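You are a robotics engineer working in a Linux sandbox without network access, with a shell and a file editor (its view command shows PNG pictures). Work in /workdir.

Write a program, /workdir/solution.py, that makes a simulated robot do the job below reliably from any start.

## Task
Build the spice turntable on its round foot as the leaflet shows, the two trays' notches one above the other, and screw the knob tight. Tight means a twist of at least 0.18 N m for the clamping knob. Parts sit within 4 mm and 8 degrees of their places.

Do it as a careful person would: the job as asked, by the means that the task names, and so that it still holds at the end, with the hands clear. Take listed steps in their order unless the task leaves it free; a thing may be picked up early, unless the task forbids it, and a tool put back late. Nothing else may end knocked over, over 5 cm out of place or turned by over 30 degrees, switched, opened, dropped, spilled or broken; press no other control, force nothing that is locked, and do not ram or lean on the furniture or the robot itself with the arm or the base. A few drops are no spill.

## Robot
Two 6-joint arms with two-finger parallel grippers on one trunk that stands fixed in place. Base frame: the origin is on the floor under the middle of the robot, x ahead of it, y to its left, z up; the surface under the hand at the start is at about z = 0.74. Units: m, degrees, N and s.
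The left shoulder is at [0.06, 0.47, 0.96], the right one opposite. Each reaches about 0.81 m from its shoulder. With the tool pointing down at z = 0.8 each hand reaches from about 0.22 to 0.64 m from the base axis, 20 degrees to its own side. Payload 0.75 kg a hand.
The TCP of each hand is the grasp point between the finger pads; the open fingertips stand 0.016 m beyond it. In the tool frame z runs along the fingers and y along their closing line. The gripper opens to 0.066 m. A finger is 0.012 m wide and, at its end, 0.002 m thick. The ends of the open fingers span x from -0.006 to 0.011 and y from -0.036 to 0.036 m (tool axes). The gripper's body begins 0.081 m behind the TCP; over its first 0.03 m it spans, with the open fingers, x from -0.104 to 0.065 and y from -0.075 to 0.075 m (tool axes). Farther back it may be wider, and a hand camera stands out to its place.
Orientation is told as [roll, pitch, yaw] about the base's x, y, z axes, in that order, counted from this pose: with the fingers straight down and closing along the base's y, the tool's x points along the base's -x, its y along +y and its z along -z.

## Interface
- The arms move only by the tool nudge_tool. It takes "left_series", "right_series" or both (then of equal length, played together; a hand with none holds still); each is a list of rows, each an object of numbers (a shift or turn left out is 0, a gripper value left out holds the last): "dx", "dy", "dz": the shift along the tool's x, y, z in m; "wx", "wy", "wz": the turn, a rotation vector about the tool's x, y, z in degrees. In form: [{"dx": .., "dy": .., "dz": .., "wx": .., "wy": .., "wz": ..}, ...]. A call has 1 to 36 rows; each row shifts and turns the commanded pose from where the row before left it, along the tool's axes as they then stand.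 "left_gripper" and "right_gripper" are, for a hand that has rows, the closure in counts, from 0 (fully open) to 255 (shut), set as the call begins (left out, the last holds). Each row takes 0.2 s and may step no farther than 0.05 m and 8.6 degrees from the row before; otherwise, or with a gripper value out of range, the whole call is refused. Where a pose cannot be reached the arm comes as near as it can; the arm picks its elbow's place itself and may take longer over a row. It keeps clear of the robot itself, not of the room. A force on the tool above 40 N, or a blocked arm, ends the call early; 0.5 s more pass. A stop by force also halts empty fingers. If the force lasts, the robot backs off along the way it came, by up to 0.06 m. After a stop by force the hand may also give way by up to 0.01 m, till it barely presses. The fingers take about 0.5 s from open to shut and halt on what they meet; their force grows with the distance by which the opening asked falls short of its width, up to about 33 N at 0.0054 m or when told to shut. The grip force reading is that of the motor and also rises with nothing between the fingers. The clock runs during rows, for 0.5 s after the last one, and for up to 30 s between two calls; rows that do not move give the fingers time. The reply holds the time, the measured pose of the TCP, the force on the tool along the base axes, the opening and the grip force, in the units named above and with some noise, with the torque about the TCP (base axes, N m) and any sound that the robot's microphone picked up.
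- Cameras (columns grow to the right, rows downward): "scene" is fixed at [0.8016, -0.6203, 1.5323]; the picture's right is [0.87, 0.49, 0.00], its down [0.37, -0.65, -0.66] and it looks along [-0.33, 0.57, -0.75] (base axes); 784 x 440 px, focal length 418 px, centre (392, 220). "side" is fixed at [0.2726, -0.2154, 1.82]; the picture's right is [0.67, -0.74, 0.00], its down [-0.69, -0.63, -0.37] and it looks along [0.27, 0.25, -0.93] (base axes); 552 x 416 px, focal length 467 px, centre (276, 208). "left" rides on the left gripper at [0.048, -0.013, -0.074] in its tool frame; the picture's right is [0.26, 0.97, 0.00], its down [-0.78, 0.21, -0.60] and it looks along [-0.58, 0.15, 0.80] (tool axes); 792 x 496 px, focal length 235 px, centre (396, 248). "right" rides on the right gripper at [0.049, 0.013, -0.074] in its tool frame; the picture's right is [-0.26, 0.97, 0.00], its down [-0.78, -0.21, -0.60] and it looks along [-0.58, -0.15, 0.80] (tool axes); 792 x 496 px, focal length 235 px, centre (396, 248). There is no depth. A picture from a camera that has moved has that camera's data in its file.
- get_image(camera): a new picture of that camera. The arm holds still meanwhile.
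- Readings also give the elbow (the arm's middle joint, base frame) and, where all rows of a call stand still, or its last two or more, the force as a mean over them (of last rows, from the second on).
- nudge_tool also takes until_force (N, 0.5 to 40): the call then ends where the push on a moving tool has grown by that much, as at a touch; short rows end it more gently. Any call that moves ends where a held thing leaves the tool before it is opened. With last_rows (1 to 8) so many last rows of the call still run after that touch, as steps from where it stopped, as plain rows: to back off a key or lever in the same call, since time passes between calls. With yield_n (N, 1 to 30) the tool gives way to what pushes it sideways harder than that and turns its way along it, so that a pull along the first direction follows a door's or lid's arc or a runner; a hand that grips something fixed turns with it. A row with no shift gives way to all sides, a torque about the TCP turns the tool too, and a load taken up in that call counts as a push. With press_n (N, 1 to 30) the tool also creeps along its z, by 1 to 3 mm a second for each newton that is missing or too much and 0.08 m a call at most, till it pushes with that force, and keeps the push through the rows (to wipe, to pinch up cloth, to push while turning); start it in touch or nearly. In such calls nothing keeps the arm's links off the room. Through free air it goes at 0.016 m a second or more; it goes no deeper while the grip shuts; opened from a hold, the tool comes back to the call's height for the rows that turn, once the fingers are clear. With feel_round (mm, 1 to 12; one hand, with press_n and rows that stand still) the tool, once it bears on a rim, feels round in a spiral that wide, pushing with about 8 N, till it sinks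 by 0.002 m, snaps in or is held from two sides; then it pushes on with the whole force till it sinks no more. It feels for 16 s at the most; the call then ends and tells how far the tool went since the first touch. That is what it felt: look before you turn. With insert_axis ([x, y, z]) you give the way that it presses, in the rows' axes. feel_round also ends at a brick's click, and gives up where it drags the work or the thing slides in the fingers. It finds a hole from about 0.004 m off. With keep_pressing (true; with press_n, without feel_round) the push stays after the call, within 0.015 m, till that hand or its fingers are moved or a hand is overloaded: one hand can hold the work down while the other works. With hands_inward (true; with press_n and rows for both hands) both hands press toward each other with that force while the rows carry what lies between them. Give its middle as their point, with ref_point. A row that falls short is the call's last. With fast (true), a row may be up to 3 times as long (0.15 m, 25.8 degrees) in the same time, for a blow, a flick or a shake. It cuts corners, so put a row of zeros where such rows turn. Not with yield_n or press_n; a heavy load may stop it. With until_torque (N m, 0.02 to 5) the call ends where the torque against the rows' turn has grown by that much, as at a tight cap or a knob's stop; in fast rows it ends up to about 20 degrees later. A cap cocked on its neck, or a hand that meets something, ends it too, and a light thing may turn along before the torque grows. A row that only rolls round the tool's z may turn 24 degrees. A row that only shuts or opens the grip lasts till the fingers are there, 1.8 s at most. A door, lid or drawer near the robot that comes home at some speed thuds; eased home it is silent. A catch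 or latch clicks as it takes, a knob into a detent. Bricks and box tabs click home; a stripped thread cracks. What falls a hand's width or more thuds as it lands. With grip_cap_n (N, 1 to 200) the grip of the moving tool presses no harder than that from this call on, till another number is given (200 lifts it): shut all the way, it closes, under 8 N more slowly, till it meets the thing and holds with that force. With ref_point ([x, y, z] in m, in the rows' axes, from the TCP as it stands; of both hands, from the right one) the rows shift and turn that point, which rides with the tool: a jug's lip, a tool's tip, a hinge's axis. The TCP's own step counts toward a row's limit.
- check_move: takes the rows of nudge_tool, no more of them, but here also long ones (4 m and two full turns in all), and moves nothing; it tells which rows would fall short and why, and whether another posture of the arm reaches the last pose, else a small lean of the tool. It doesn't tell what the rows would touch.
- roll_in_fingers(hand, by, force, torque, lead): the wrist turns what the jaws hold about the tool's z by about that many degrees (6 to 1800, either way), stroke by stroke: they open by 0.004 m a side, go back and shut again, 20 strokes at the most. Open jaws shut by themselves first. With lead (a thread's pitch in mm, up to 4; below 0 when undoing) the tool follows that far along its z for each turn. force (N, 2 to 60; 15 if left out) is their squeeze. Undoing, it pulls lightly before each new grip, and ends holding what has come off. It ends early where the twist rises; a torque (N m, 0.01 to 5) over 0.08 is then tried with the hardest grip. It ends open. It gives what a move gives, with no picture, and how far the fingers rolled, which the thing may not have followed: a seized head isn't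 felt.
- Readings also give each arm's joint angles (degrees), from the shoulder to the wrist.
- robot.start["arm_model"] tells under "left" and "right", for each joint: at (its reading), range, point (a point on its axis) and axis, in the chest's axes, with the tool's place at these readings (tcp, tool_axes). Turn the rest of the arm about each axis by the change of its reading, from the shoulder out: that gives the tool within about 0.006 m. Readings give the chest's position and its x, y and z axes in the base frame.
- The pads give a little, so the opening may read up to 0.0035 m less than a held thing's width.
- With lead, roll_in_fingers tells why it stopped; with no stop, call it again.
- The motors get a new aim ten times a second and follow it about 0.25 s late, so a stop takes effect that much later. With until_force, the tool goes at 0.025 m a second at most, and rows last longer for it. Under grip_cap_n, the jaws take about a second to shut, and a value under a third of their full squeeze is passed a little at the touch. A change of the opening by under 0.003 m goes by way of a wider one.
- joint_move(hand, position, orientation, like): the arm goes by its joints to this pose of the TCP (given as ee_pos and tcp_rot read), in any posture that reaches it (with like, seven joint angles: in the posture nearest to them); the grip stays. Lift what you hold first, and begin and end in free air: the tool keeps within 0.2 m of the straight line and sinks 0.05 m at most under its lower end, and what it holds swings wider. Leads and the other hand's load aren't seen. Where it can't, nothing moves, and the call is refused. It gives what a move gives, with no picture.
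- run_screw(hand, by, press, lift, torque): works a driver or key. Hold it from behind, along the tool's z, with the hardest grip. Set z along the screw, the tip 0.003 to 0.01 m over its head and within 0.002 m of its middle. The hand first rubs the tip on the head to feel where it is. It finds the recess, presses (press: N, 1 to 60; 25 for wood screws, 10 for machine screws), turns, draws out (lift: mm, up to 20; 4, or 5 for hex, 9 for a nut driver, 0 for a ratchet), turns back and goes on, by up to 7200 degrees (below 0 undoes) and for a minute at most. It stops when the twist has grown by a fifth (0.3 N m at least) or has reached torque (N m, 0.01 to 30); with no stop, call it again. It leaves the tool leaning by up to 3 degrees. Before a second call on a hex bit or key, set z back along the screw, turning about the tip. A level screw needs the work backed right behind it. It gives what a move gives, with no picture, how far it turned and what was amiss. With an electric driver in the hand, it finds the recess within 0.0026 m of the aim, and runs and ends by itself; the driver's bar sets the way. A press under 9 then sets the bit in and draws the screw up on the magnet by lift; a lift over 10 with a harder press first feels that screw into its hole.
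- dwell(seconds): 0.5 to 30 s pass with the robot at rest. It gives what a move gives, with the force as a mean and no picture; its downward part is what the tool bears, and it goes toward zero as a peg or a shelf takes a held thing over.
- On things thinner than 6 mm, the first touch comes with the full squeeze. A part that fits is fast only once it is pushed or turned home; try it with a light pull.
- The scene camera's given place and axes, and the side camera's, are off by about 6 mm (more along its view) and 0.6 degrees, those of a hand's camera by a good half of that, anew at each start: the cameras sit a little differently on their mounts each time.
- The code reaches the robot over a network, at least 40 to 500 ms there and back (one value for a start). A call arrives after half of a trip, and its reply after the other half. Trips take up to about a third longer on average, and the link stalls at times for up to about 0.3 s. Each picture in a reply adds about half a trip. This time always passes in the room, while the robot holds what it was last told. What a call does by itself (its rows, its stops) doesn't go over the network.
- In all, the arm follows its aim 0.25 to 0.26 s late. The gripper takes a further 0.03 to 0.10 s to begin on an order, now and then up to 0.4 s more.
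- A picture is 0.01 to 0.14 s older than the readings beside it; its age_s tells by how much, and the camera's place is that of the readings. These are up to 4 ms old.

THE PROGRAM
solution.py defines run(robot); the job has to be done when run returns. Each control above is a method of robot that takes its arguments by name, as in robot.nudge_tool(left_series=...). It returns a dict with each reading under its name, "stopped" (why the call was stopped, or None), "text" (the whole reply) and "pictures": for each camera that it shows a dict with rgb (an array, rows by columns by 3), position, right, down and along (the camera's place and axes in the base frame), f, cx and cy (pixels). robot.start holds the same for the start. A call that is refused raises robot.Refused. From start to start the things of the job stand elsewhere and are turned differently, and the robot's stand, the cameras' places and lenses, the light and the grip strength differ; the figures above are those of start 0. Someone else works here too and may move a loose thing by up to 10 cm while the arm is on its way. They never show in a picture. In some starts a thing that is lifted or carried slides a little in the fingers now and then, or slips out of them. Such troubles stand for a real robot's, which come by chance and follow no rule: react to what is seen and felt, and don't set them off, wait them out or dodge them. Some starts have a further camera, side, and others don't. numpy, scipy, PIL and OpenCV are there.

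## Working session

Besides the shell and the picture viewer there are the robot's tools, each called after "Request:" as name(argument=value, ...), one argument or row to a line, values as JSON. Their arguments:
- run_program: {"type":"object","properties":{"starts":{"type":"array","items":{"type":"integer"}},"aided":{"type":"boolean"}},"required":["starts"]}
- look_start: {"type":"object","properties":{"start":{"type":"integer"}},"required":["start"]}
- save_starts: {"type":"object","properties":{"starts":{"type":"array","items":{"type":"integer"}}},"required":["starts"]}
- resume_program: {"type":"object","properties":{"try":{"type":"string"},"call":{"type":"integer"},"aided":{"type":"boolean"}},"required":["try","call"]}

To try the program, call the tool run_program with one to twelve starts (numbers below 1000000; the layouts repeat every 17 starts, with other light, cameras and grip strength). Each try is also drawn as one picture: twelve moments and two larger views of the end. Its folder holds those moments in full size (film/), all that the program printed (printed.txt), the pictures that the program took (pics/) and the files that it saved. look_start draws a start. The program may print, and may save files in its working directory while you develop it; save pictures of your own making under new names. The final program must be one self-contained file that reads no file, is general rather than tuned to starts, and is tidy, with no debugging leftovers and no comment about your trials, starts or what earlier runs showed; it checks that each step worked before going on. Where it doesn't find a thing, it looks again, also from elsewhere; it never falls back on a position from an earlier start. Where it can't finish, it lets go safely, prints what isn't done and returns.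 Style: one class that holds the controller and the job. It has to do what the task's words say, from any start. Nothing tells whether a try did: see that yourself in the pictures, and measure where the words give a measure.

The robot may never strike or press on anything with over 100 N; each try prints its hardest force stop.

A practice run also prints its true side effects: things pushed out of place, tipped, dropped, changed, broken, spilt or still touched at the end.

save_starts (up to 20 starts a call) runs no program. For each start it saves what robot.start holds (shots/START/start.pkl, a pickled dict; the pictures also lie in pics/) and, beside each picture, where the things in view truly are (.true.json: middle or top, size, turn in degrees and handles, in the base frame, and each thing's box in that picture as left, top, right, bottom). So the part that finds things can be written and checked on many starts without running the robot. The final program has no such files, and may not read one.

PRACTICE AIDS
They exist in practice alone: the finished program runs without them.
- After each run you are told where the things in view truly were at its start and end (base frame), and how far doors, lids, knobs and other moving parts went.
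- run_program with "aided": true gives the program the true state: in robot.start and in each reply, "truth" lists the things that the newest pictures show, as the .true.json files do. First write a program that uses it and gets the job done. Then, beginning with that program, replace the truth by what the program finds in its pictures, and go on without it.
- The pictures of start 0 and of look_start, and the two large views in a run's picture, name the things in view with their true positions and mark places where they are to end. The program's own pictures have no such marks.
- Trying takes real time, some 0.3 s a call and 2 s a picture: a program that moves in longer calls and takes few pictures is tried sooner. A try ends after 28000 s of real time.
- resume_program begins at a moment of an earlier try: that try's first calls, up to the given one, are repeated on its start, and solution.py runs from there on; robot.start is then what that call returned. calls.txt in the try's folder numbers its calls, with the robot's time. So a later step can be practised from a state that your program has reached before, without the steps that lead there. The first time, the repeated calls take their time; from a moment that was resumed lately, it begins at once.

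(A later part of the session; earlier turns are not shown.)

View /workdir/v/m.jpg

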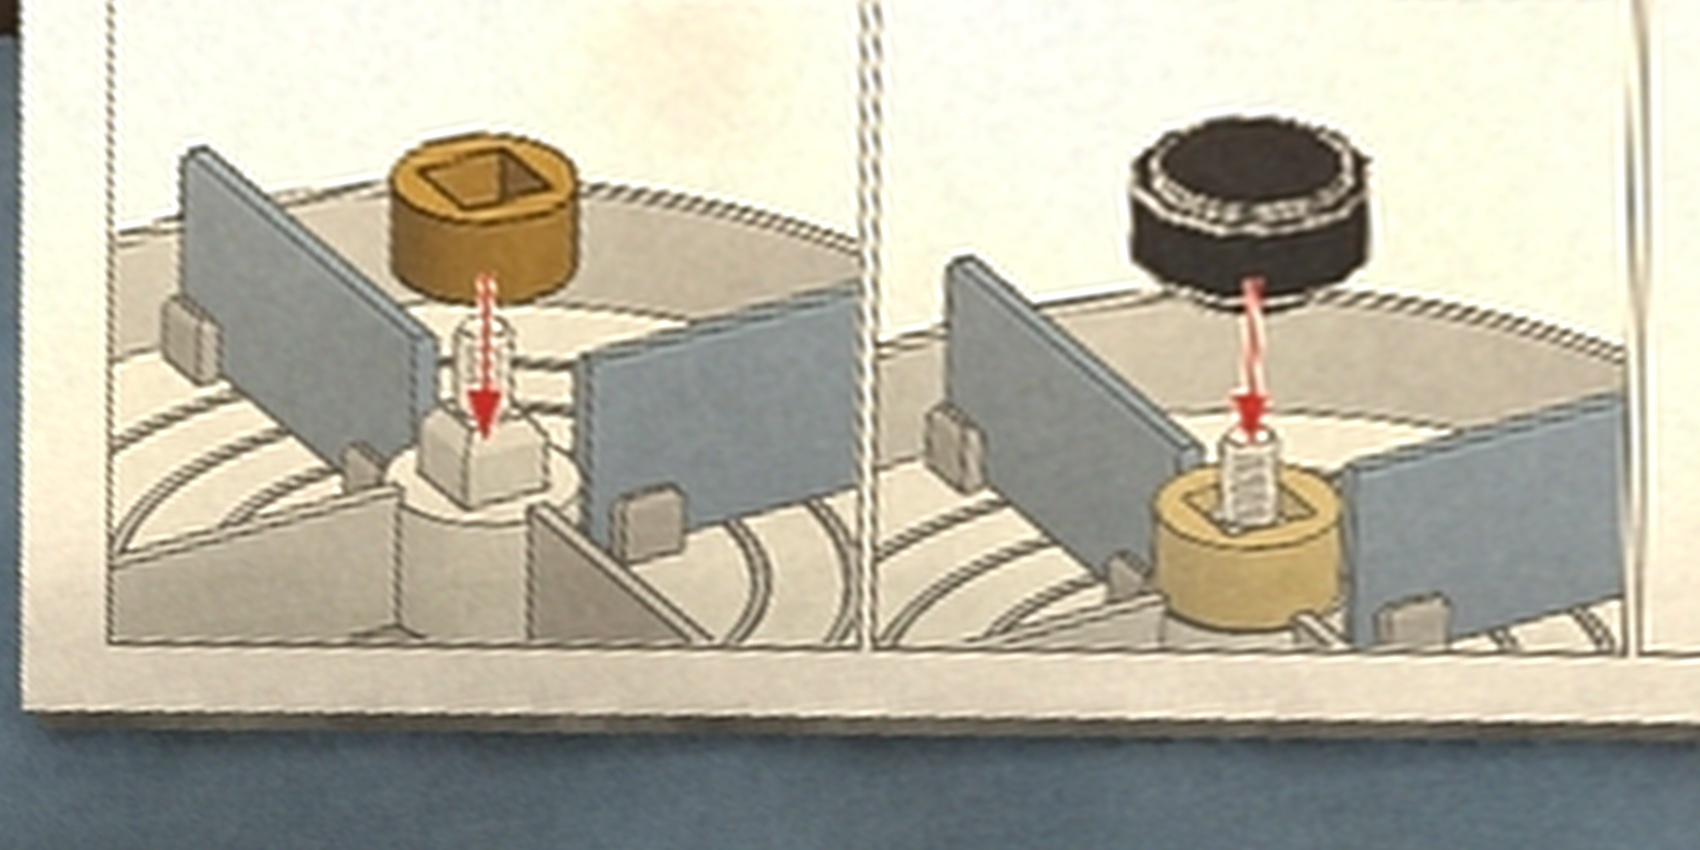

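Request:
run_program(
  starts=[217,218,219,220,221,223,224,226,229,239],
)

```text
start 217: the program ran to its end; ended at 991 s after 717 calls; force stops 0; side effects: none; picture: runs/053_start217/film.png
truly, at the start (base frame, m): turntable foot middle [0.671, 0.07, 0.763], turned 79.0 degrees; ball bearing middle [0.408, 0.266, 0.748], turned -160.0 degrees; turntable pole middle [0.527, -0.122, 0.867], turned 124.0 degrees; tray support middle [0.414, 0.151, 0.753], turned 171.0 degrees; tray divider middle [0.48, 0.405, 0.771], turned 0.0 degrees; tray divider middle [0.48, 0.46, 0.771], turned 0.0 degrees; turntable tray middle [0.645, 0.38, 0.765], turned -90.0 degrees; spacer tube middle [0.581, 0.202, 0.782], turned -97.0 degrees; tray support middle [0.433, 0.015, 0.753], turned 4.0 degrees; tray divider middle [0.48, -0.285, 0.771], turned 0.0 degrees; tray divider middle [0.48, -0.34, 0.771], turned 0.0 degrees; turntable tray middle [0.722, -0.343, 0.765], turned -74.0 degrees; top collar middle [0.486, 0.101, 0.748], turned -59.0 degrees; clamping knob middle [0.645, -0.15, 0.764], turned -140.0 degrees; parts board middle [0.595, -0.225, 0.764], turned -90.0 degrees; parts board middle [0.595, 0.345, 0.754], turned -90.0 degrees
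truly, at the end (base frame, m): turntable foot middle [0.302, -0.035, 0.763], turned 61.0 degrees; ball bearing middle [0.302, -0.035, 0.788], turned 106.0 degrees; turntable pole middle [0.302, -0.035, 0.877], turned -110.0 degrees; tray support middle [0.302, -0.035, 0.815], turned 72.0 degrees; tray divider middle [0.284, -0.092, 0.961], turned 73.0 degrees; tray divider middle [0.245, -0.018, 0.851], turned -17.0 degrees; turntable tray middle [0.302, -0.035, 0.951], turned 74.0 degrees; spacer tube middle [0.302, -0.035, 0.882], turned -108.0 degrees; tray support middle [0.302, -0.035, 0.925], turned -21.0 degrees; tray divider middle [0.284, -0.092, 0.851], turned 73.0 degrees; tray divider middle [0.245, -0.018, 0.961], turned 164.0 degrees; turntable tray middle [0.302, -0.035, 0.841], turned 73.0 degrees; top collar middle [0.302, -0.035, 0.97], turned -109.0 degrees; clamping knob middle [0.302, -0.035, 0.99], turned -110.0 degrees; parts board middle [0.595, 0.345, 0.754], turned -90.0 degrees; parts board middle [0.595, -0.225, 0.764], turned -90.0 degrees
Done: calibration
Trouble: the left arm has fallen short
Done: foot
Done: bearing
Done: pole
Done: lower support
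Done: lower tray
Done: first divider
Done: second divider
Done: tube
Done: upper support
Done: upper tray
Done: third divider
Done: fourth divider
Done: collar
Done: turning the notch to a hand
Done: knob
Done: tightening the knob
Done: straightening the pole

start 218: the program ran to its end; ended at 965 s after 654 calls; force stops 0; side effects: none; picture: runs/053_start218/film.png
truly, at the start (base frame, m): turntable foot middle [0.482, 0.081, 0.763], turned 5.0 degrees; ball bearing middle [0.475, 0.363, 0.76], turned 61.0 degrees; turntable pole middle [0.71, 0.012, 0.855], turned -163.0 degrees; tray support middle [0.575, 0.232, 0.765], turned 124.0 degrees; tray divider middle [0.467, 0.411, 0.771], turned 3.0 degrees; tray divider middle [0.465, 0.466, 0.771], turned 3.0 degrees; turntable tray middle [0.633, 0.394, 0.765], turned -87.0 degrees; spacer tube middle [0.672, 0.235, 0.782], turned 111.0 degrees; tray support middle [0.458, -0.059, 0.759], turned -130.0 degrees; tray divider middle [0.48, -0.285, 0.771], turned 0.0 degrees; tray divider middle [0.48, -0.34, 0.771], turned 0.0 degrees; turntable tray middle [0.645, -0.26, 0.765], turned 180.0 degrees; top collar middle [0.396, -0.306, 0.748], turned -155.0 degrees; clamping knob middle [0.634, -0.06, 0.754], turned -120.0 degrees; parts board middle [0.585, 0.356, 0.754], turned -87.0 degrees
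truly, at the end (base frame, m): turntable foot middle [0.304, 0.021, 0.763], turned -1.0 degrees; ball bearing middle [0.304, 0.021, 0.788], turned -122.0 degrees; turntable pole middle [0.305, 0.021, 0.877], turned -59.0 degrees; tray support middle [0.305, 0.021, 0.925], turned -60.0 degrees; tray divider middle [0.354, 0.055, 0.961], turned -145.0 degrees; tray divider middle [0.272, 0.069, 0.961], turned -56.0 degrees; turntable tray middle [0.305, 0.021, 0.841], turned -56.0 degrees; spacer tube middle [0.305, 0.021, 0.882], turned -146.0 degrees; tray support middle [0.305, 0.021, 0.815], turned 123.0 degrees; tray divider middle [0.355, 0.055, 0.851], turned -146.0 degrees; tray divider middle [0.271, 0.072, 0.851], turned -56.0 degrees; turntable tray middle [0.305, 0.021, 0.951], turned -55.0 degrees; top collar middle [0.305, 0.021, 0.97], turned -150.0 degrees; clamping knob middle [0.305, 0.021, 0.99], turned -121.0 degrees; parts board middle [0.585, 0.356, 0.754], turned -88.0 degrees; parts board middle [0.595, -0.225, 0.764], turned -90.0 degrees
Done: calibration
Done: foot
Done: bearing
Done: pole
Done: lower support
Done: lower tray
Done: first divider
Done: second divider
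Done: tube
Done: upper support
Done: upper tray
Done: third divider
Done: fourth divider
Done: collar
Done: turning the notch to a hand
Done: knob
Done: tightening the knob
Done: straightening the pole

start 219: the program ran to its end; ended at 1103 s after 687 calls; force stops 0; side effects: none; picture: runs/053_start219/film.png
truly, at the start (base frame, m): turntable foot middle [0.529, 0.073, 0.763], turned -93.0 degrees; ball bearing middle [0.65, 0.065, 0.748], turned 87.0 degrees; turntable pole middle [0.555, -0.044, 0.855], turned 84.0 degrees; tray support middle [0.335, 0.295, 0.753], turned -25.0 degrees; tray divider middle [0.43, 0.405, 0.771], turned 0.0 degrees; tray divider middle [0.43, 0.46, 0.771], turned 0.0 degrees; turntable tray middle [0.619, 0.489, 0.765], turned -162.0 degrees; spacer tube middle [0.474, 0.241, 0.782], turned -19.0 degrees; tray support middle [0.413, -0.395, 0.758], turned -73.0 degrees; tray divider middle [0.43, -0.285, 0.771], turned 0.0 degrees; tray divider middle [0.43, -0.34, 0.771], turned 0.0 degrees; turntable tray middle [0.595, -0.26, 0.765], turned 180.0 degrees; top collar middle [0.492, -0.403, 0.748], turned 127.0 degrees; clamping knob middle [0.37, -0.027, 0.752], turned 38.0 degrees; parts board middle [0.545, -0.225, 0.764], turned -90.0 degrees; parts board middle [0.545, 0.345, 0.754], turned -90.0 degrees
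truly, at the end (base frame, m): turntable foot middle [0.316, -0.029, 0.763], turned -100.0 degrees; ball bearing middle [0.316, -0.029, 0.788], turned -145.0 degrees; turntable pole middle [0.316, -0.029, 0.877], turned -177.0 degrees; tray support middle [0.316, -0.029, 0.925], turned -84.0 degrees; tray divider middle [0.255, -0.035, 0.851], turned 7.0 degrees; tray divider middle [0.323, -0.089, 0.961], turned 97.0 degrees; turntable tray middle [0.316, -0.029, 0.841], turned 97.0 degrees; spacer tube middle [0.316, -0.029, 0.882], turned 96.0 degrees; tray support middle [0.316, -0.029, 0.815], turned 96.0 degrees; tray divider middle [0.323, -0.09, 0.851], turned 96.0 degrees; tray divider middle [0.255, -0.036, 0.961], turned -173.0 degrees; turntable tray middle [0.316, -0.029, 0.951], turned 97.0 degrees; top collar middle [0.316, -0.029, 0.97], turned -174.0 degrees; clamping knob middle [0.316, -0.029, 0.99], turned -54.0 degrees; parts board middle [0.545, 0.345, 0.754], turned -90.0 degrees; parts board middle [0.545, -0.225, 0.764], turned -90.0 degrees
Done: calibration
Done: foot
Done: bearing
Done: pole
Done: lower support
Done: lower tray
Done: first divider
Done: second divider
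Done: tube
Done: upper support
Done: upper tray
Done: third divider
Done: fourth divider
Done: collar
Done: turning the notch to a hand
Done: knob
Done: tightening the knob
Done: straightening the pole

start 220: the program ran to its end; ended at 1198 s after 671 calls; force stops 0; side effects: none; picture: runs/053_start220/film.png
truly, at the start (base frame, m): turntable foot middle [0.489, 0.044, 0.763], turned -102.0 degrees; ball bearing middle [0.539, 0.181, 0.755], turned 132.0 degrees; turntable pole middle [0.508, -0.52, 0.751], turned -16.0 degrees; tray support middle [0.322, 0.327, 0.753], turned -114.0 degrees; tray divider middle [0.43, 0.405, 0.771], turned 0.0 degrees; tray divider middle [0.43, 0.46, 0.771], turned 0.0 degrees; turntable tray middle [0.595, 0.38, 0.765], turned -90.0 degrees; spacer tube middle [0.672, 0.096, 0.77], turned 81.0 degrees; tray support middle [0.412, -0.089, 0.765], turned 96.0 degrees; tray divider middle [0.43, -0.285, 0.771], turned 0.0 degrees; tray divider middle [0.43, -0.34, 0.771], turned 0.0 degrees; turntable tray middle [0.673, -0.276, 0.765], turned -180.0 degrees; top collar middle [0.346, -0.206, 0.748], turned -171.0 degrees; clamping knob middle [0.354, 0.147, 0.752], turned -12.0 degrees; parts board middle [0.545, -0.225, 0.764], turned -90.0 degrees; parts board middle [0.545, 0.345, 0.754], turned -90.0 degrees
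truly, at the end (base frame, m): turntable foot middle [0.295, 0.031, 0.763], turned -98.0 degrees; ball bearing middle [0.295, 0.031, 0.788], turned 66.0 degrees; turntable pole middle [0.296, 0.031, 0.877], turned 33.0 degrees; tray support middle [0.296, 0.031, 0.815], turned -145.0 degrees; tray divider middle [0.344, 0.067, 0.961], turned 37.0 degrees; tray divider middle [0.26, 0.079, 0.961], turned -53.0 degrees; turntable tray middle [0.296, 0.031, 0.841], turned -55.0 degrees; spacer tube middle [0.296, 0.031, 0.882], turned -145.0 degrees; tray support middle [0.296, 0.031, 0.925], turned -144.0 degrees; tray divider middle [0.346, 0.066, 0.851], turned -144.0 degrees; tray divider middle [0.261, 0.079, 0.851], turned -54.0 degrees; turntable tray middle [0.296, 0.031, 0.951], turned -53.0 degrees; top collar middle [0.296, 0.031, 0.97], turned 123.0 degrees; clamping knob middle [0.296, 0.031, 0.99], turned -5.0 degrees; parts board middle [0.545, 0.348, 0.754], turned -91.0 degrees; parts board middle [0.545, -0.225, 0.764], turned -90.0 degrees
Done: calibration
Done: foot
Done: bearing
Done: pole
Done: lower support
Done: lower tray
Done: first divider
Done: second divider
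Done: tube
Done: upper support
Done: upper tray
Done: third divider
Trouble: the left arm does not reach
Done: fourth divider
Done: collar
Done: turning the notch to a hand
Done: knob
Done: tightening the knob
Done: straightening the pole

start 221: the program ran to its end; ended at 969 s after 653 calls; force stops 0; side effects: none; picture: runs/053_start221/film.png
truly, at the start (base frame, m): turntable foot middle [0.634, 0.018, 0.763], turned 6.0 degrees; ball bearing middle [0.418, 0.02, 0.748], turned 94.0 degrees; turntable pole middle [0.501, 0.046, 0.855], turned 167.0 degrees; tray support middle [0.645, 0.173, 0.753], turned -138.0 degrees; tray divider middle [0.453, 0.408, 0.771], turned 6.0 degrees; tray divider middle [0.447, 0.463, 0.771], turned 6.0 degrees; turntable tray middle [0.62, 0.4, 0.765], turned -84.0 degrees; spacer tube middle [0.539, 0.139, 0.77], turned -105.0 degrees; tray support middle [0.437, -0.204, 0.765], turned -176.0 degrees; tray divider middle [0.48, -0.285, 0.771], turned 0.0 degrees; tray divider middle [0.48, -0.34, 0.771], turned 0.0 degrees; turntable tray middle [0.645, -0.26, 0.765], turned 180.0 degrees; top collar middle [0.457, 0.152, 0.748], turned -17.0 degrees; clamping knob middle [0.52, -0.117, 0.764], turned -94.0 degrees; parts board middle [0.595, -0.225, 0.764], turned -90.0 degrees
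truly, at the end (base frame, m): turntable foot middle [0.305, 0.026, 0.763], turned -22.0 degrees; ball bearing middle [0.305, 0.026, 0.788], turned -125.0 degrees; turntable pole middle [0.305, 0.026, 0.877], turned -136.0 degrees; tray support middle [0.305, 0.026, 0.925], turned 135.0 degrees; tray divider middle [0.349, 0.069, 0.851], turned -136.0 degrees; tray divider middle [0.263, 0.071, 0.851], turned -46.0 degrees; turntable tray middle [0.305, 0.027, 0.841], turned -46.0 degrees; spacer tube middle [0.305, 0.027, 0.882], turned 134.0 degrees; tray support middle [0.305, 0.026, 0.815], turned -46.0 degrees; tray divider middle [0.346, 0.071, 0.961], turned 48.0 degrees; tray divider middle [0.26, 0.067, 0.961], turned 138.0 degrees; turntable tray middle [0.305, 0.026, 0.951], turned -42.0 degrees; top collar middle [0.305, 0.026, 0.97], turned -43.0 degrees; clamping knob middle [0.305, 0.026, 0.99], turned -134.0 degrees; parts board middle [0.573, 0.36, 0.754], turned -84.0 degrees; parts board middle [0.595, -0.225, 0.764], turned -90.0 degrees
Done: calibration
Done: foot
Done: bearing
Done: pole
Done: lower support
Trouble: the tray has not gone in
Done: lower tray
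Done: first divider
Done: second divider
Done: tube
Done: upper support
Done: upper tray
Done: third divider
Done: fourth divider
Done: collar
Done: turning the notch to a hand
Done: knob
Done: tightening the knob
Done: straightening the pole

start 223: the program ran to its end; ended at 1124 s after 738 calls; force stops 0; side effects: none; picture: runs/053_start223/film.png
truly, at the start (base frame, m): turntable foot middle [0.607, -0.018, 0.763], turned 167.0 degrees; ball bearing middle [0.554, 0.125, 0.754], turned -115.0 degrees; turntable pole middle [0.759, 0.095, 0.855], turned 110.0 degrees; tray support middle [0.44, 0.315, 0.753], turned -106.0 degrees; tray divider middle [0.53, 0.355, 0.771], turned 0.0 degrees; tray divider middle [0.53, 0.41, 0.771], turned 0.0 degrees; turntable tray middle [0.767, 0.399, 0.765], turned -101.0 degrees; spacer tube middle [0.433, 0.24, 0.77], turned 102.0 degrees; tray support middle [0.429, -0.361, 0.753], turned -171.0 degrees; tray divider middle [0.53, -0.335, 0.771], turned 0.0 degrees; tray divider middle [0.53, -0.39, 0.771], turned 0.0 degrees; turntable tray middle [0.695, -0.31, 0.765], turned -180.0 degrees; top collar middle [0.42, -0.054, 0.748], turned -91.0 degrees; clamping knob middle [0.551, -0.463, 0.752], turned 161.0 degrees; parts board middle [0.645, 0.295, 0.754], turned -90.0 degrees; parts board middle [0.645, -0.275, 0.764], turned -90.0 degrees
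truly, at the end (base frame, m): turntable foot middle [0.301, -0.03, 0.763], turned -168.0 degrees; ball bearing middle [0.301, -0.03, 0.788], turned 24.0 degrees; turntable pole middle [0.301, -0.03, 0.877], turned -34.0 degrees; tray support middle [0.301, -0.03, 0.925], turned 148.0 degrees; tray divider middle [0.271, -0.08, 0.961], turned 59.0 degrees; tray divider middle [0.353, -0.06, 0.961], turned -31.0 degrees; turntable tray middle [0.301, -0.03, 0.951], turned 149.0 degrees; spacer tube middle [0.301, -0.03, 0.882], turned -34.0 degrees; tray support middle [0.301, -0.03, 0.815], turned -34.0 degrees; tray divider middle [0.267, -0.081, 0.851], turned 56.0 degrees; tray divider middle [0.352, -0.064, 0.851], turned 146.0 degrees; turntable tray middle [0.301, -0.03, 0.841], turned 146.0 degrees; top collar middle [0.301, -0.03, 0.97], turned 57.0 degrees; clamping knob middle [0.301, -0.03, 0.99], turned -117.0 degrees; parts board middle [0.645, 0.295, 0.754], turned -90.0 degrees
Done: calibration
Done: foot
Done: bearing
Trouble: the left arm does not reach
Done: pole
Done: lower support
Done: lower tray
Done: first divider
Done: second divider
Done: tube
Done: upper support
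Done: upper tray
Trouble: the left arm does not reach
Done: third divider
Done: fourth divider
Done: collar
Done: turning the notch to a hand
Done: knob
Done: tightening the knob
Done: straightening the pole

start 224: the program ran to its end; ended at 938 s after 688 calls; force stops 0; side effects: none; picture: runs/053_start224/film.png
truly, at the start (base frame, m): turntable foot middle [0.655, 0.047, 0.763], turned 34.0 degrees; ball bearing middle [0.387, -0.002, 0.748], turned -59.0 degrees; turntable pole middle [0.603, -0.089, 0.867], turned 157.0 degrees; tray support middle [0.61, 0.206, 0.765], turned 8.0 degrees; tray divider middle [0.462, 0.418, 0.771], turned -2.0 degrees; tray divider middle [0.464, 0.473, 0.771], turned -2.0 degrees; turntable tray middle [0.625, 0.387, 0.765], turned -92.0 degrees; spacer tube middle [0.454, 0.175, 0.77], turned 89.0 degrees; tray support middle [0.475, -0.41, 0.753], turned 39.0 degrees; tray divider middle [0.468, -0.286, 0.771], turned 0.0 degrees; tray divider middle [0.468, -0.341, 0.771], turned 0.0 degrees; turntable tray middle [0.668, -0.311, 0.765], turned 160.0 degrees; top collar middle [0.424, 0.076, 0.748], turned -135.0 degrees; clamping knob middle [0.377, -0.316, 0.752], turned 99.0 degrees; parts board middle [0.574, 0.354, 0.754], turned -92.0 degrees
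truly, at the end (base frame, m): turntable foot middle [0.298, -0.03, 0.763], turned -9.0 degrees; turntable pole middle [0.297, -0.03, 0.877], turned 165.0 degrees; tray support middle [0.297, -0.03, 0.925], turned -102.0 degrees; tray divider middle [0.238, -0.018, 0.961], turned -11.0 degrees; tray divider middle [0.286, -0.088, 0.961], turned -101.0 degrees; turntable tray middle [0.297, -0.03, 0.841], turned 75.0 degrees; spacer tube middle [0.297, -0.03, 0.882], turned 75.0 degrees; tray support middle [0.297, -0.03, 0.815], turned -14.0 degrees; tray divider middle [0.238, -0.015, 0.851], turned -15.0 degrees; tray divider middle [0.282, -0.089, 0.851], turned 75.0 degrees; turntable tray middle [0.297, -0.03, 0.951], turned 79.0 degrees; top collar middle [0.297, -0.03, 0.97], turned 168.0 degrees; clamping knob middle [0.297, -0.03, 0.99], turned 18.0 degrees; parts board middle [0.574, 0.354, 0.754], turned -92.0 degrees; parts board middle [0.582, -0.226, 0.764], turned -90.0 degrees
Done: calibration
Done: foot
Done: bearing
Done: pole
Done: lower support
Done: lower tray
Done: first divider
Done: second divider
Done: tube
Done: upper support
Done: upper tray
Trouble: the left arm does not reach
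Done: third divider
Done: fourth divider
Trouble: the collar has slipped out
Trouble: the right arm was stopped in row 1 (right hand): the held thing left the tool; the commanded pose is now the measured one
Done: collar
Done: turning the notch to a hand
Done: knob
Done: tightening the knob
Done: straightening the pole

start 226: the program ran to its end; ended at 1091 s after 687 calls; force stops 0; side effects: none; picture: runs/053_start226/film.png
truly, at the start (base frame, m): turntable foot middle [0.563, 0.04, 0.763], turned -50.0 degrees; ball bearing middle [0.373, 0.285, 0.76], turned 73.0 degrees; turntable pole middle [0.565, -0.098, 0.867], turned -134.0 degrees; tray support middle [0.47, 0.234, 0.765], turned 101.0 degrees; tray divider middle [0.42, 0.418, 0.771], turned -3.0 degrees; tray divider middle [0.422, 0.473, 0.771], turned -3.0 degrees; turntable tray middle [0.583, 0.386, 0.765], turned -93.0 degrees; spacer tube middle [0.558, 0.241, 0.782], turned -165.0 degrees; tray support middle [0.385, 0.029, 0.753], turned 134.0 degrees; tray divider middle [0.43, -0.285, 0.771], turned 0.0 degrees; tray divider middle [0.43, -0.34, 0.771], turned 0.0 degrees; turntable tray middle [0.595, -0.26, 0.765], turned -180.0 degrees; top collar middle [0.343, -0.196, 0.748], turned 80.0 degrees; clamping knob middle [0.416, 0.145, 0.752], turned 176.0 degrees; parts board middle [0.532, 0.353, 0.754], turned -93.0 degrees; parts board middle [0.545, -0.225, 0.764], turned -90.0 degrees
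truly, at the end (base frame, m): turntable foot middle [0.308, 0.026, 0.763], turned -36.0 degrees; ball bearing middle [0.308, 0.026, 0.788], turned 100.0 degrees; turntable pole middle [0.309, 0.026, 0.877], turned 130.0 degrees; tray support middle [0.309, 0.027, 0.815], turned 132.0 degrees; tray divider middle [0.352, 0.068, 0.96], turned 44.0 degrees; tray divider middle [0.268, 0.069, 0.96], turned 134.0 degrees; turntable tray middle [0.309, 0.026, 0.841], turned -47.0 degrees; spacer tube middle [0.309, 0.026, 0.882], turned 43.0 degrees; tray support middle [0.309, 0.026, 0.925], turned 133.0 degrees; tray divider middle [0.353, 0.068, 0.851], turned -137.0 degrees; tray divider middle [0.268, 0.069, 0.851], turned -47.0 degrees; turntable tray middle [0.309, 0.026, 0.951], turned -46.0 degrees; top collar middle [0.309, 0.027, 0.97], turned -140.0 degrees; clamping knob middle [0.309, 0.026, 0.989], turned 68.0 degrees; parts board middle [0.531, 0.353, 0.754], turned -93.0 degrees; parts board middle [0.545, -0.226, 0.764], turned -90.0 degrees
Done: calibration
Done: foot
Done: bearing
Done: pole
Done: lower support
Done: lower tray
Done: first divider
Done: second divider
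Done: tube
Done: upper support
Trouble: the tray has not gone in
Done: upper tray
Done: third divider
Done: fourth divider
Done: collar
Done: turning the notch to a hand
Done: knob
Trouble: the left arm has no clear way
Done: tightening the knob
Done: straightening the pole

start 229: the program ran to its end; ended at 943 s after 675 calls; force stops 0; side effects: none; picture: runs/053_start229/film.png
truly, at the start (base frame, m): turntable foot middle [0.398, 0.026, 0.763], turned 14.0 degrees; ball bearing middle [0.431, 0.18, 0.76], turned -3.0 degrees; turntable pole middle [0.622, 0.055, 0.855], turned 35.0 degrees; tray support middle [0.375, 0.282, 0.753], turned 79.0 degrees; tray divider middle [0.48, 0.355, 0.771], turned 0.0 degrees; tray divider middle [0.48, 0.41, 0.771], turned 0.0 degrees; turntable tray middle [0.645, 0.33, 0.765], turned -90.0 degrees; spacer tube middle [0.502, 0.206, 0.782], turned -177.0 degrees; tray support middle [0.536, -0.132, 0.765], turned 117.0 degrees; tray divider middle [0.48, -0.335, 0.771], turned 0.0 degrees; tray divider middle [0.48, -0.39, 0.771], turned 0.0 degrees; turntable tray middle [0.694, -0.339, 0.765], turned -179.0 degrees; top collar middle [0.65, -0.134, 0.76], turned 25.0 degrees; clamping knob middle [0.387, -0.154, 0.752], turned 118.0 degrees; parts board middle [0.595, 0.295, 0.754], turned -90.0 degrees; parts board middle [0.595, -0.275, 0.764], turned -90.0 degrees
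truly, at the end (base frame, m): turntable foot middle [0.31, -0.022, 0.763], turned 9.0 degrees; ball bearing middle [0.31, -0.022, 0.788], turned -97.0 degrees; turntable pole middle [0.309, -0.021, 0.877], turned -109.0 degrees; tray support middle [0.309, -0.021, 0.925], turned -106.0 degrees; tray divider middle [0.252, -0.005, 0.961], turned 164.0 degrees; tray divider middle [0.294, -0.078, 0.961], turned 74.0 degrees; turntable tray middle [0.31, -0.021, 0.951], turned 75.0 degrees; spacer tube middle [0.309, -0.021, 0.882], turned 74.0 degrees; tray support middle [0.309, -0.021, 0.815], turned 74.0 degrees; tray divider middle [0.251, -0.005, 0.851], turned -16.0 degrees; tray divider middle [0.293, -0.08, 0.851], turned 74.0 degrees; turntable tray middle [0.309, -0.021, 0.841], turned 74.0 degrees; top collar middle [0.309, -0.021, 0.97], turned 71.0 degrees; clamping knob middle [0.309, -0.021, 0.99], turned -87.0 degrees; parts board middle [0.594, 0.298, 0.754], turned -91.0 degrees; parts board middle [0.595, -0.275, 0.764], turned -90.0 degrees
Done: calibration
Done: foot
Done: bearing
Done: pole
Done: lower support
Trouble: the right arm was stopped in row 8 (right hand): the held thing left the tool; the commanded pose is now the measured one
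Done: lower tray
Done: first divider
Done: second divider
Done: tube
Done: upper support
Done: upper tray
Done: third divider
Trouble: the left arm does not reach
Done: fourth divider
Done: collar
Done: turning the notch to a hand
Done: knob
Done: tightening the knob
Done: straightening the pole

start 239: the program ran to its end; ended at 1214 s after 758 calls; force stops 0; side effects: none; picture: runs/053_start239/film.png
truly, at the start (base frame, m): turntable foot middle [0.552, 0.083, 0.763], turned 155.0 degrees; ball bearing middle [0.339, 0.049, 0.748], turned 129.0 degrees; turntable pole middle [0.602, -0.083, 0.867], turned -58.0 degrees; tray support middle [0.358, 0.137, 0.753], turned -141.0 degrees; tray divider middle [0.426, 0.412, 0.771], turned 1.0 degrees; tray divider middle [0.425, 0.467, 0.771], turned 1.0 degrees; turntable tray middle [0.592, 0.391, 0.765], turned -89.0 degrees; spacer tube middle [0.428, 0.248, 0.782], turned 100.0 degrees; tray support middle [0.67, -0.157, 0.765], turned -72.0 degrees; tray divider middle [0.43, -0.285, 0.771], turned 0.0 degrees; tray divider middle [0.43, -0.34, 0.771], turned 0.0 degrees; turntable tray middle [0.673, -0.352, 0.765], turned -15.0 degrees; top collar middle [0.42, -0.008, 0.748], turned -18.0 degrees; clamping knob middle [0.511, -0.062, 0.757], turned -130.0 degrees; parts board middle [0.543, 0.355, 0.754], turned -89.0 degrees; parts board middle [0.545, -0.225, 0.764], turned -90.0 degrees
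truly, at the end (base frame, m): turntable foot middle [0.296, -0.039, 0.763], turned 161.0 degrees; ball bearing middle [0.296, -0.039, 0.788], turned -65.0 degrees; turntable pole middle [0.296, -0.039, 0.877], turned 108.0 degrees; tray support middle [0.295, -0.039, 0.815], turned -161.0 degrees; tray divider middle [0.238, -0.061, 0.851], turned 21.0 degrees; tray divider middle [0.318, -0.094, 0.961], turned 112.0 degrees; turntable tray middle [0.296, -0.039, 0.951], turned 112.0 degrees; spacer tube middle [0.295, -0.039, 0.882], turned -160.0 degrees; tray support middle [0.296, -0.039, 0.925], turned 21.0 degrees; tray divider middle [0.318, -0.095, 0.851], turned 111.0 degrees; tray divider middle [0.241, -0.061, 0.961], turned -158.0 degrees; turntable tray middle [0.296, -0.039, 0.841], turned 111.0 degrees; top collar middle [0.296, -0.039, 0.97], turned -161.0 degrees; clamping knob middle [0.296, -0.039, 0.99], turned 177.0 degrees; parts board middle [0.543, 0.355, 0.754], turned -89.0 degrees; parts board middle [0.545, -0.225, 0.764], turned -90.0 degrees
Done: calibration
Trouble: the collar is not where it was
Done: foot
Done: bearing
Done: pole
Done: lower support
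Done: lower tray
Done: first divider
Done: second divider
Done: tube
Done: upper support
Done: upper tray
Done: third divider
Done: fourth divider
Done: collar
Done: turning the notch to a hand
Done: knob
Done: tightening the knob
Done: straightening the pole
```

```bash
cd /workdir && cmp solution.py dev/fallback_052.py && echo same && python -c "import ast;t=ast.parse(open('solution.py').read());print([ (type(n).__name__,getattr(n,'name','')) for n in t.body if isinstance(n,(ast.ClassDef,ast.FunctionDef))])" && wc -l solution.py && grep -nE "open\(|truth|pickle|imwrite|\.save\(|np\.load" solution.py
```

```text
same
[('FunctionDef', 'unit'), ('FunctionDef', 'shift'), ('FunctionDef', 'turn'), ('FunctionDef', 'inverse'), ('FunctionDef', 'carry'), ('FunctionDef', 'from_twist'), ('FunctionDef', 'to_twist'), ('FunctionDef', 'between'), ('FunctionDef', 'effort_of'), ('FunctionDef', 'wrap'), ('FunctionDef', 'yaw_of'), ('FunctionDef', 'tilt_of'), ('FunctionDef', 'upright'), ('FunctionDef', 'doubt'), ('FunctionDef', 'joint_steps'), ('FunctionDef', 'chain'), ('FunctionDef', 'tool_pose'), ('FunctionDef', 'joints_for'), ('FunctionDef', 'strain'), ('FunctionDef', 'give'), ('FunctionDef', 'lag'), ('FunctionDef', 'circle'), ('FunctionDef', 'square'), ('FunctionDef', 'loft'), ('FunctionDef', 'lathe'), ('FunctionDef', 'three_quarters'), ('FunctionDef', 'sleeve'), ('FunctionDef', 'box'), ('FunctionDef', 'make_shape'), ('FunctionDef', 'thin_out'), ('FunctionDef', 'finger_y'), ('FunctionDef', 'draw_finger'), ('FunctionDef', 'draw_tray'), ('FunctionDef', 'draw_board'), ('FunctionDef', 'draw_support'), ('FunctionDef', 'draw_pole'), ('FunctionDef', 'draw_knob'), ('FunctionDef', 'draw_foot'), ('FunctionDef', 'draw_bearing'), ('FunctionDef', 'draw_spacer'), ('FunctionDef', 'draw_divider'), ('FunctionDef',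 'draw_leaflet'), ('FunctionDef', 'draw_stand'), ('FunctionDef', 'shape_of'), ('FunctionDef', 'box_distance'), ('FunctionDef', 'distance'), ('FunctionDef', 'hand_balls'), ('FunctionDef', 'project'), ('FunctionDef', 'in_picture'), ('FunctionDef', 'sample'), ('FunctionDef', 'hidden'), ('FunctionDef', 'behind_balls'), ('FunctionDef', 'showing_edges'), ('FunctionDef', 'outline'), ('FunctionDef', 'seek_edges'), ('FunctionDef', 'edge_field'), ('FunctionDef', 'doubled'), ('FunctionDef', 'pixel_slopes'), ('FunctionDef', 'sketch'), ('FunctionDef', 'tints'), ('FunctionDef', 'tint_match'), ('FunctionDef', 'presence'), ('FunctionDef', 'likeness'), ('FunctionDef', 'clutter'), ('FunctionDef', 'blue'), ('FunctionDef', 'wood'), ('FunctionDef', 'over_ground'), ('FunctionDef', 'table_top'), ('FunctionDef', 'value_at'), ('FunctionDef', 'at_rest'), ('FunctionDef', 'leaders'), ('FunctionDef', 'cheapest'), ('FunctionDef', 'alike'), ('FunctionDef', 'grasps_of'), ('ClassDef', 'TurntableBuilder'), ('FunctionDef', 'run')]
2412 solution.py
```

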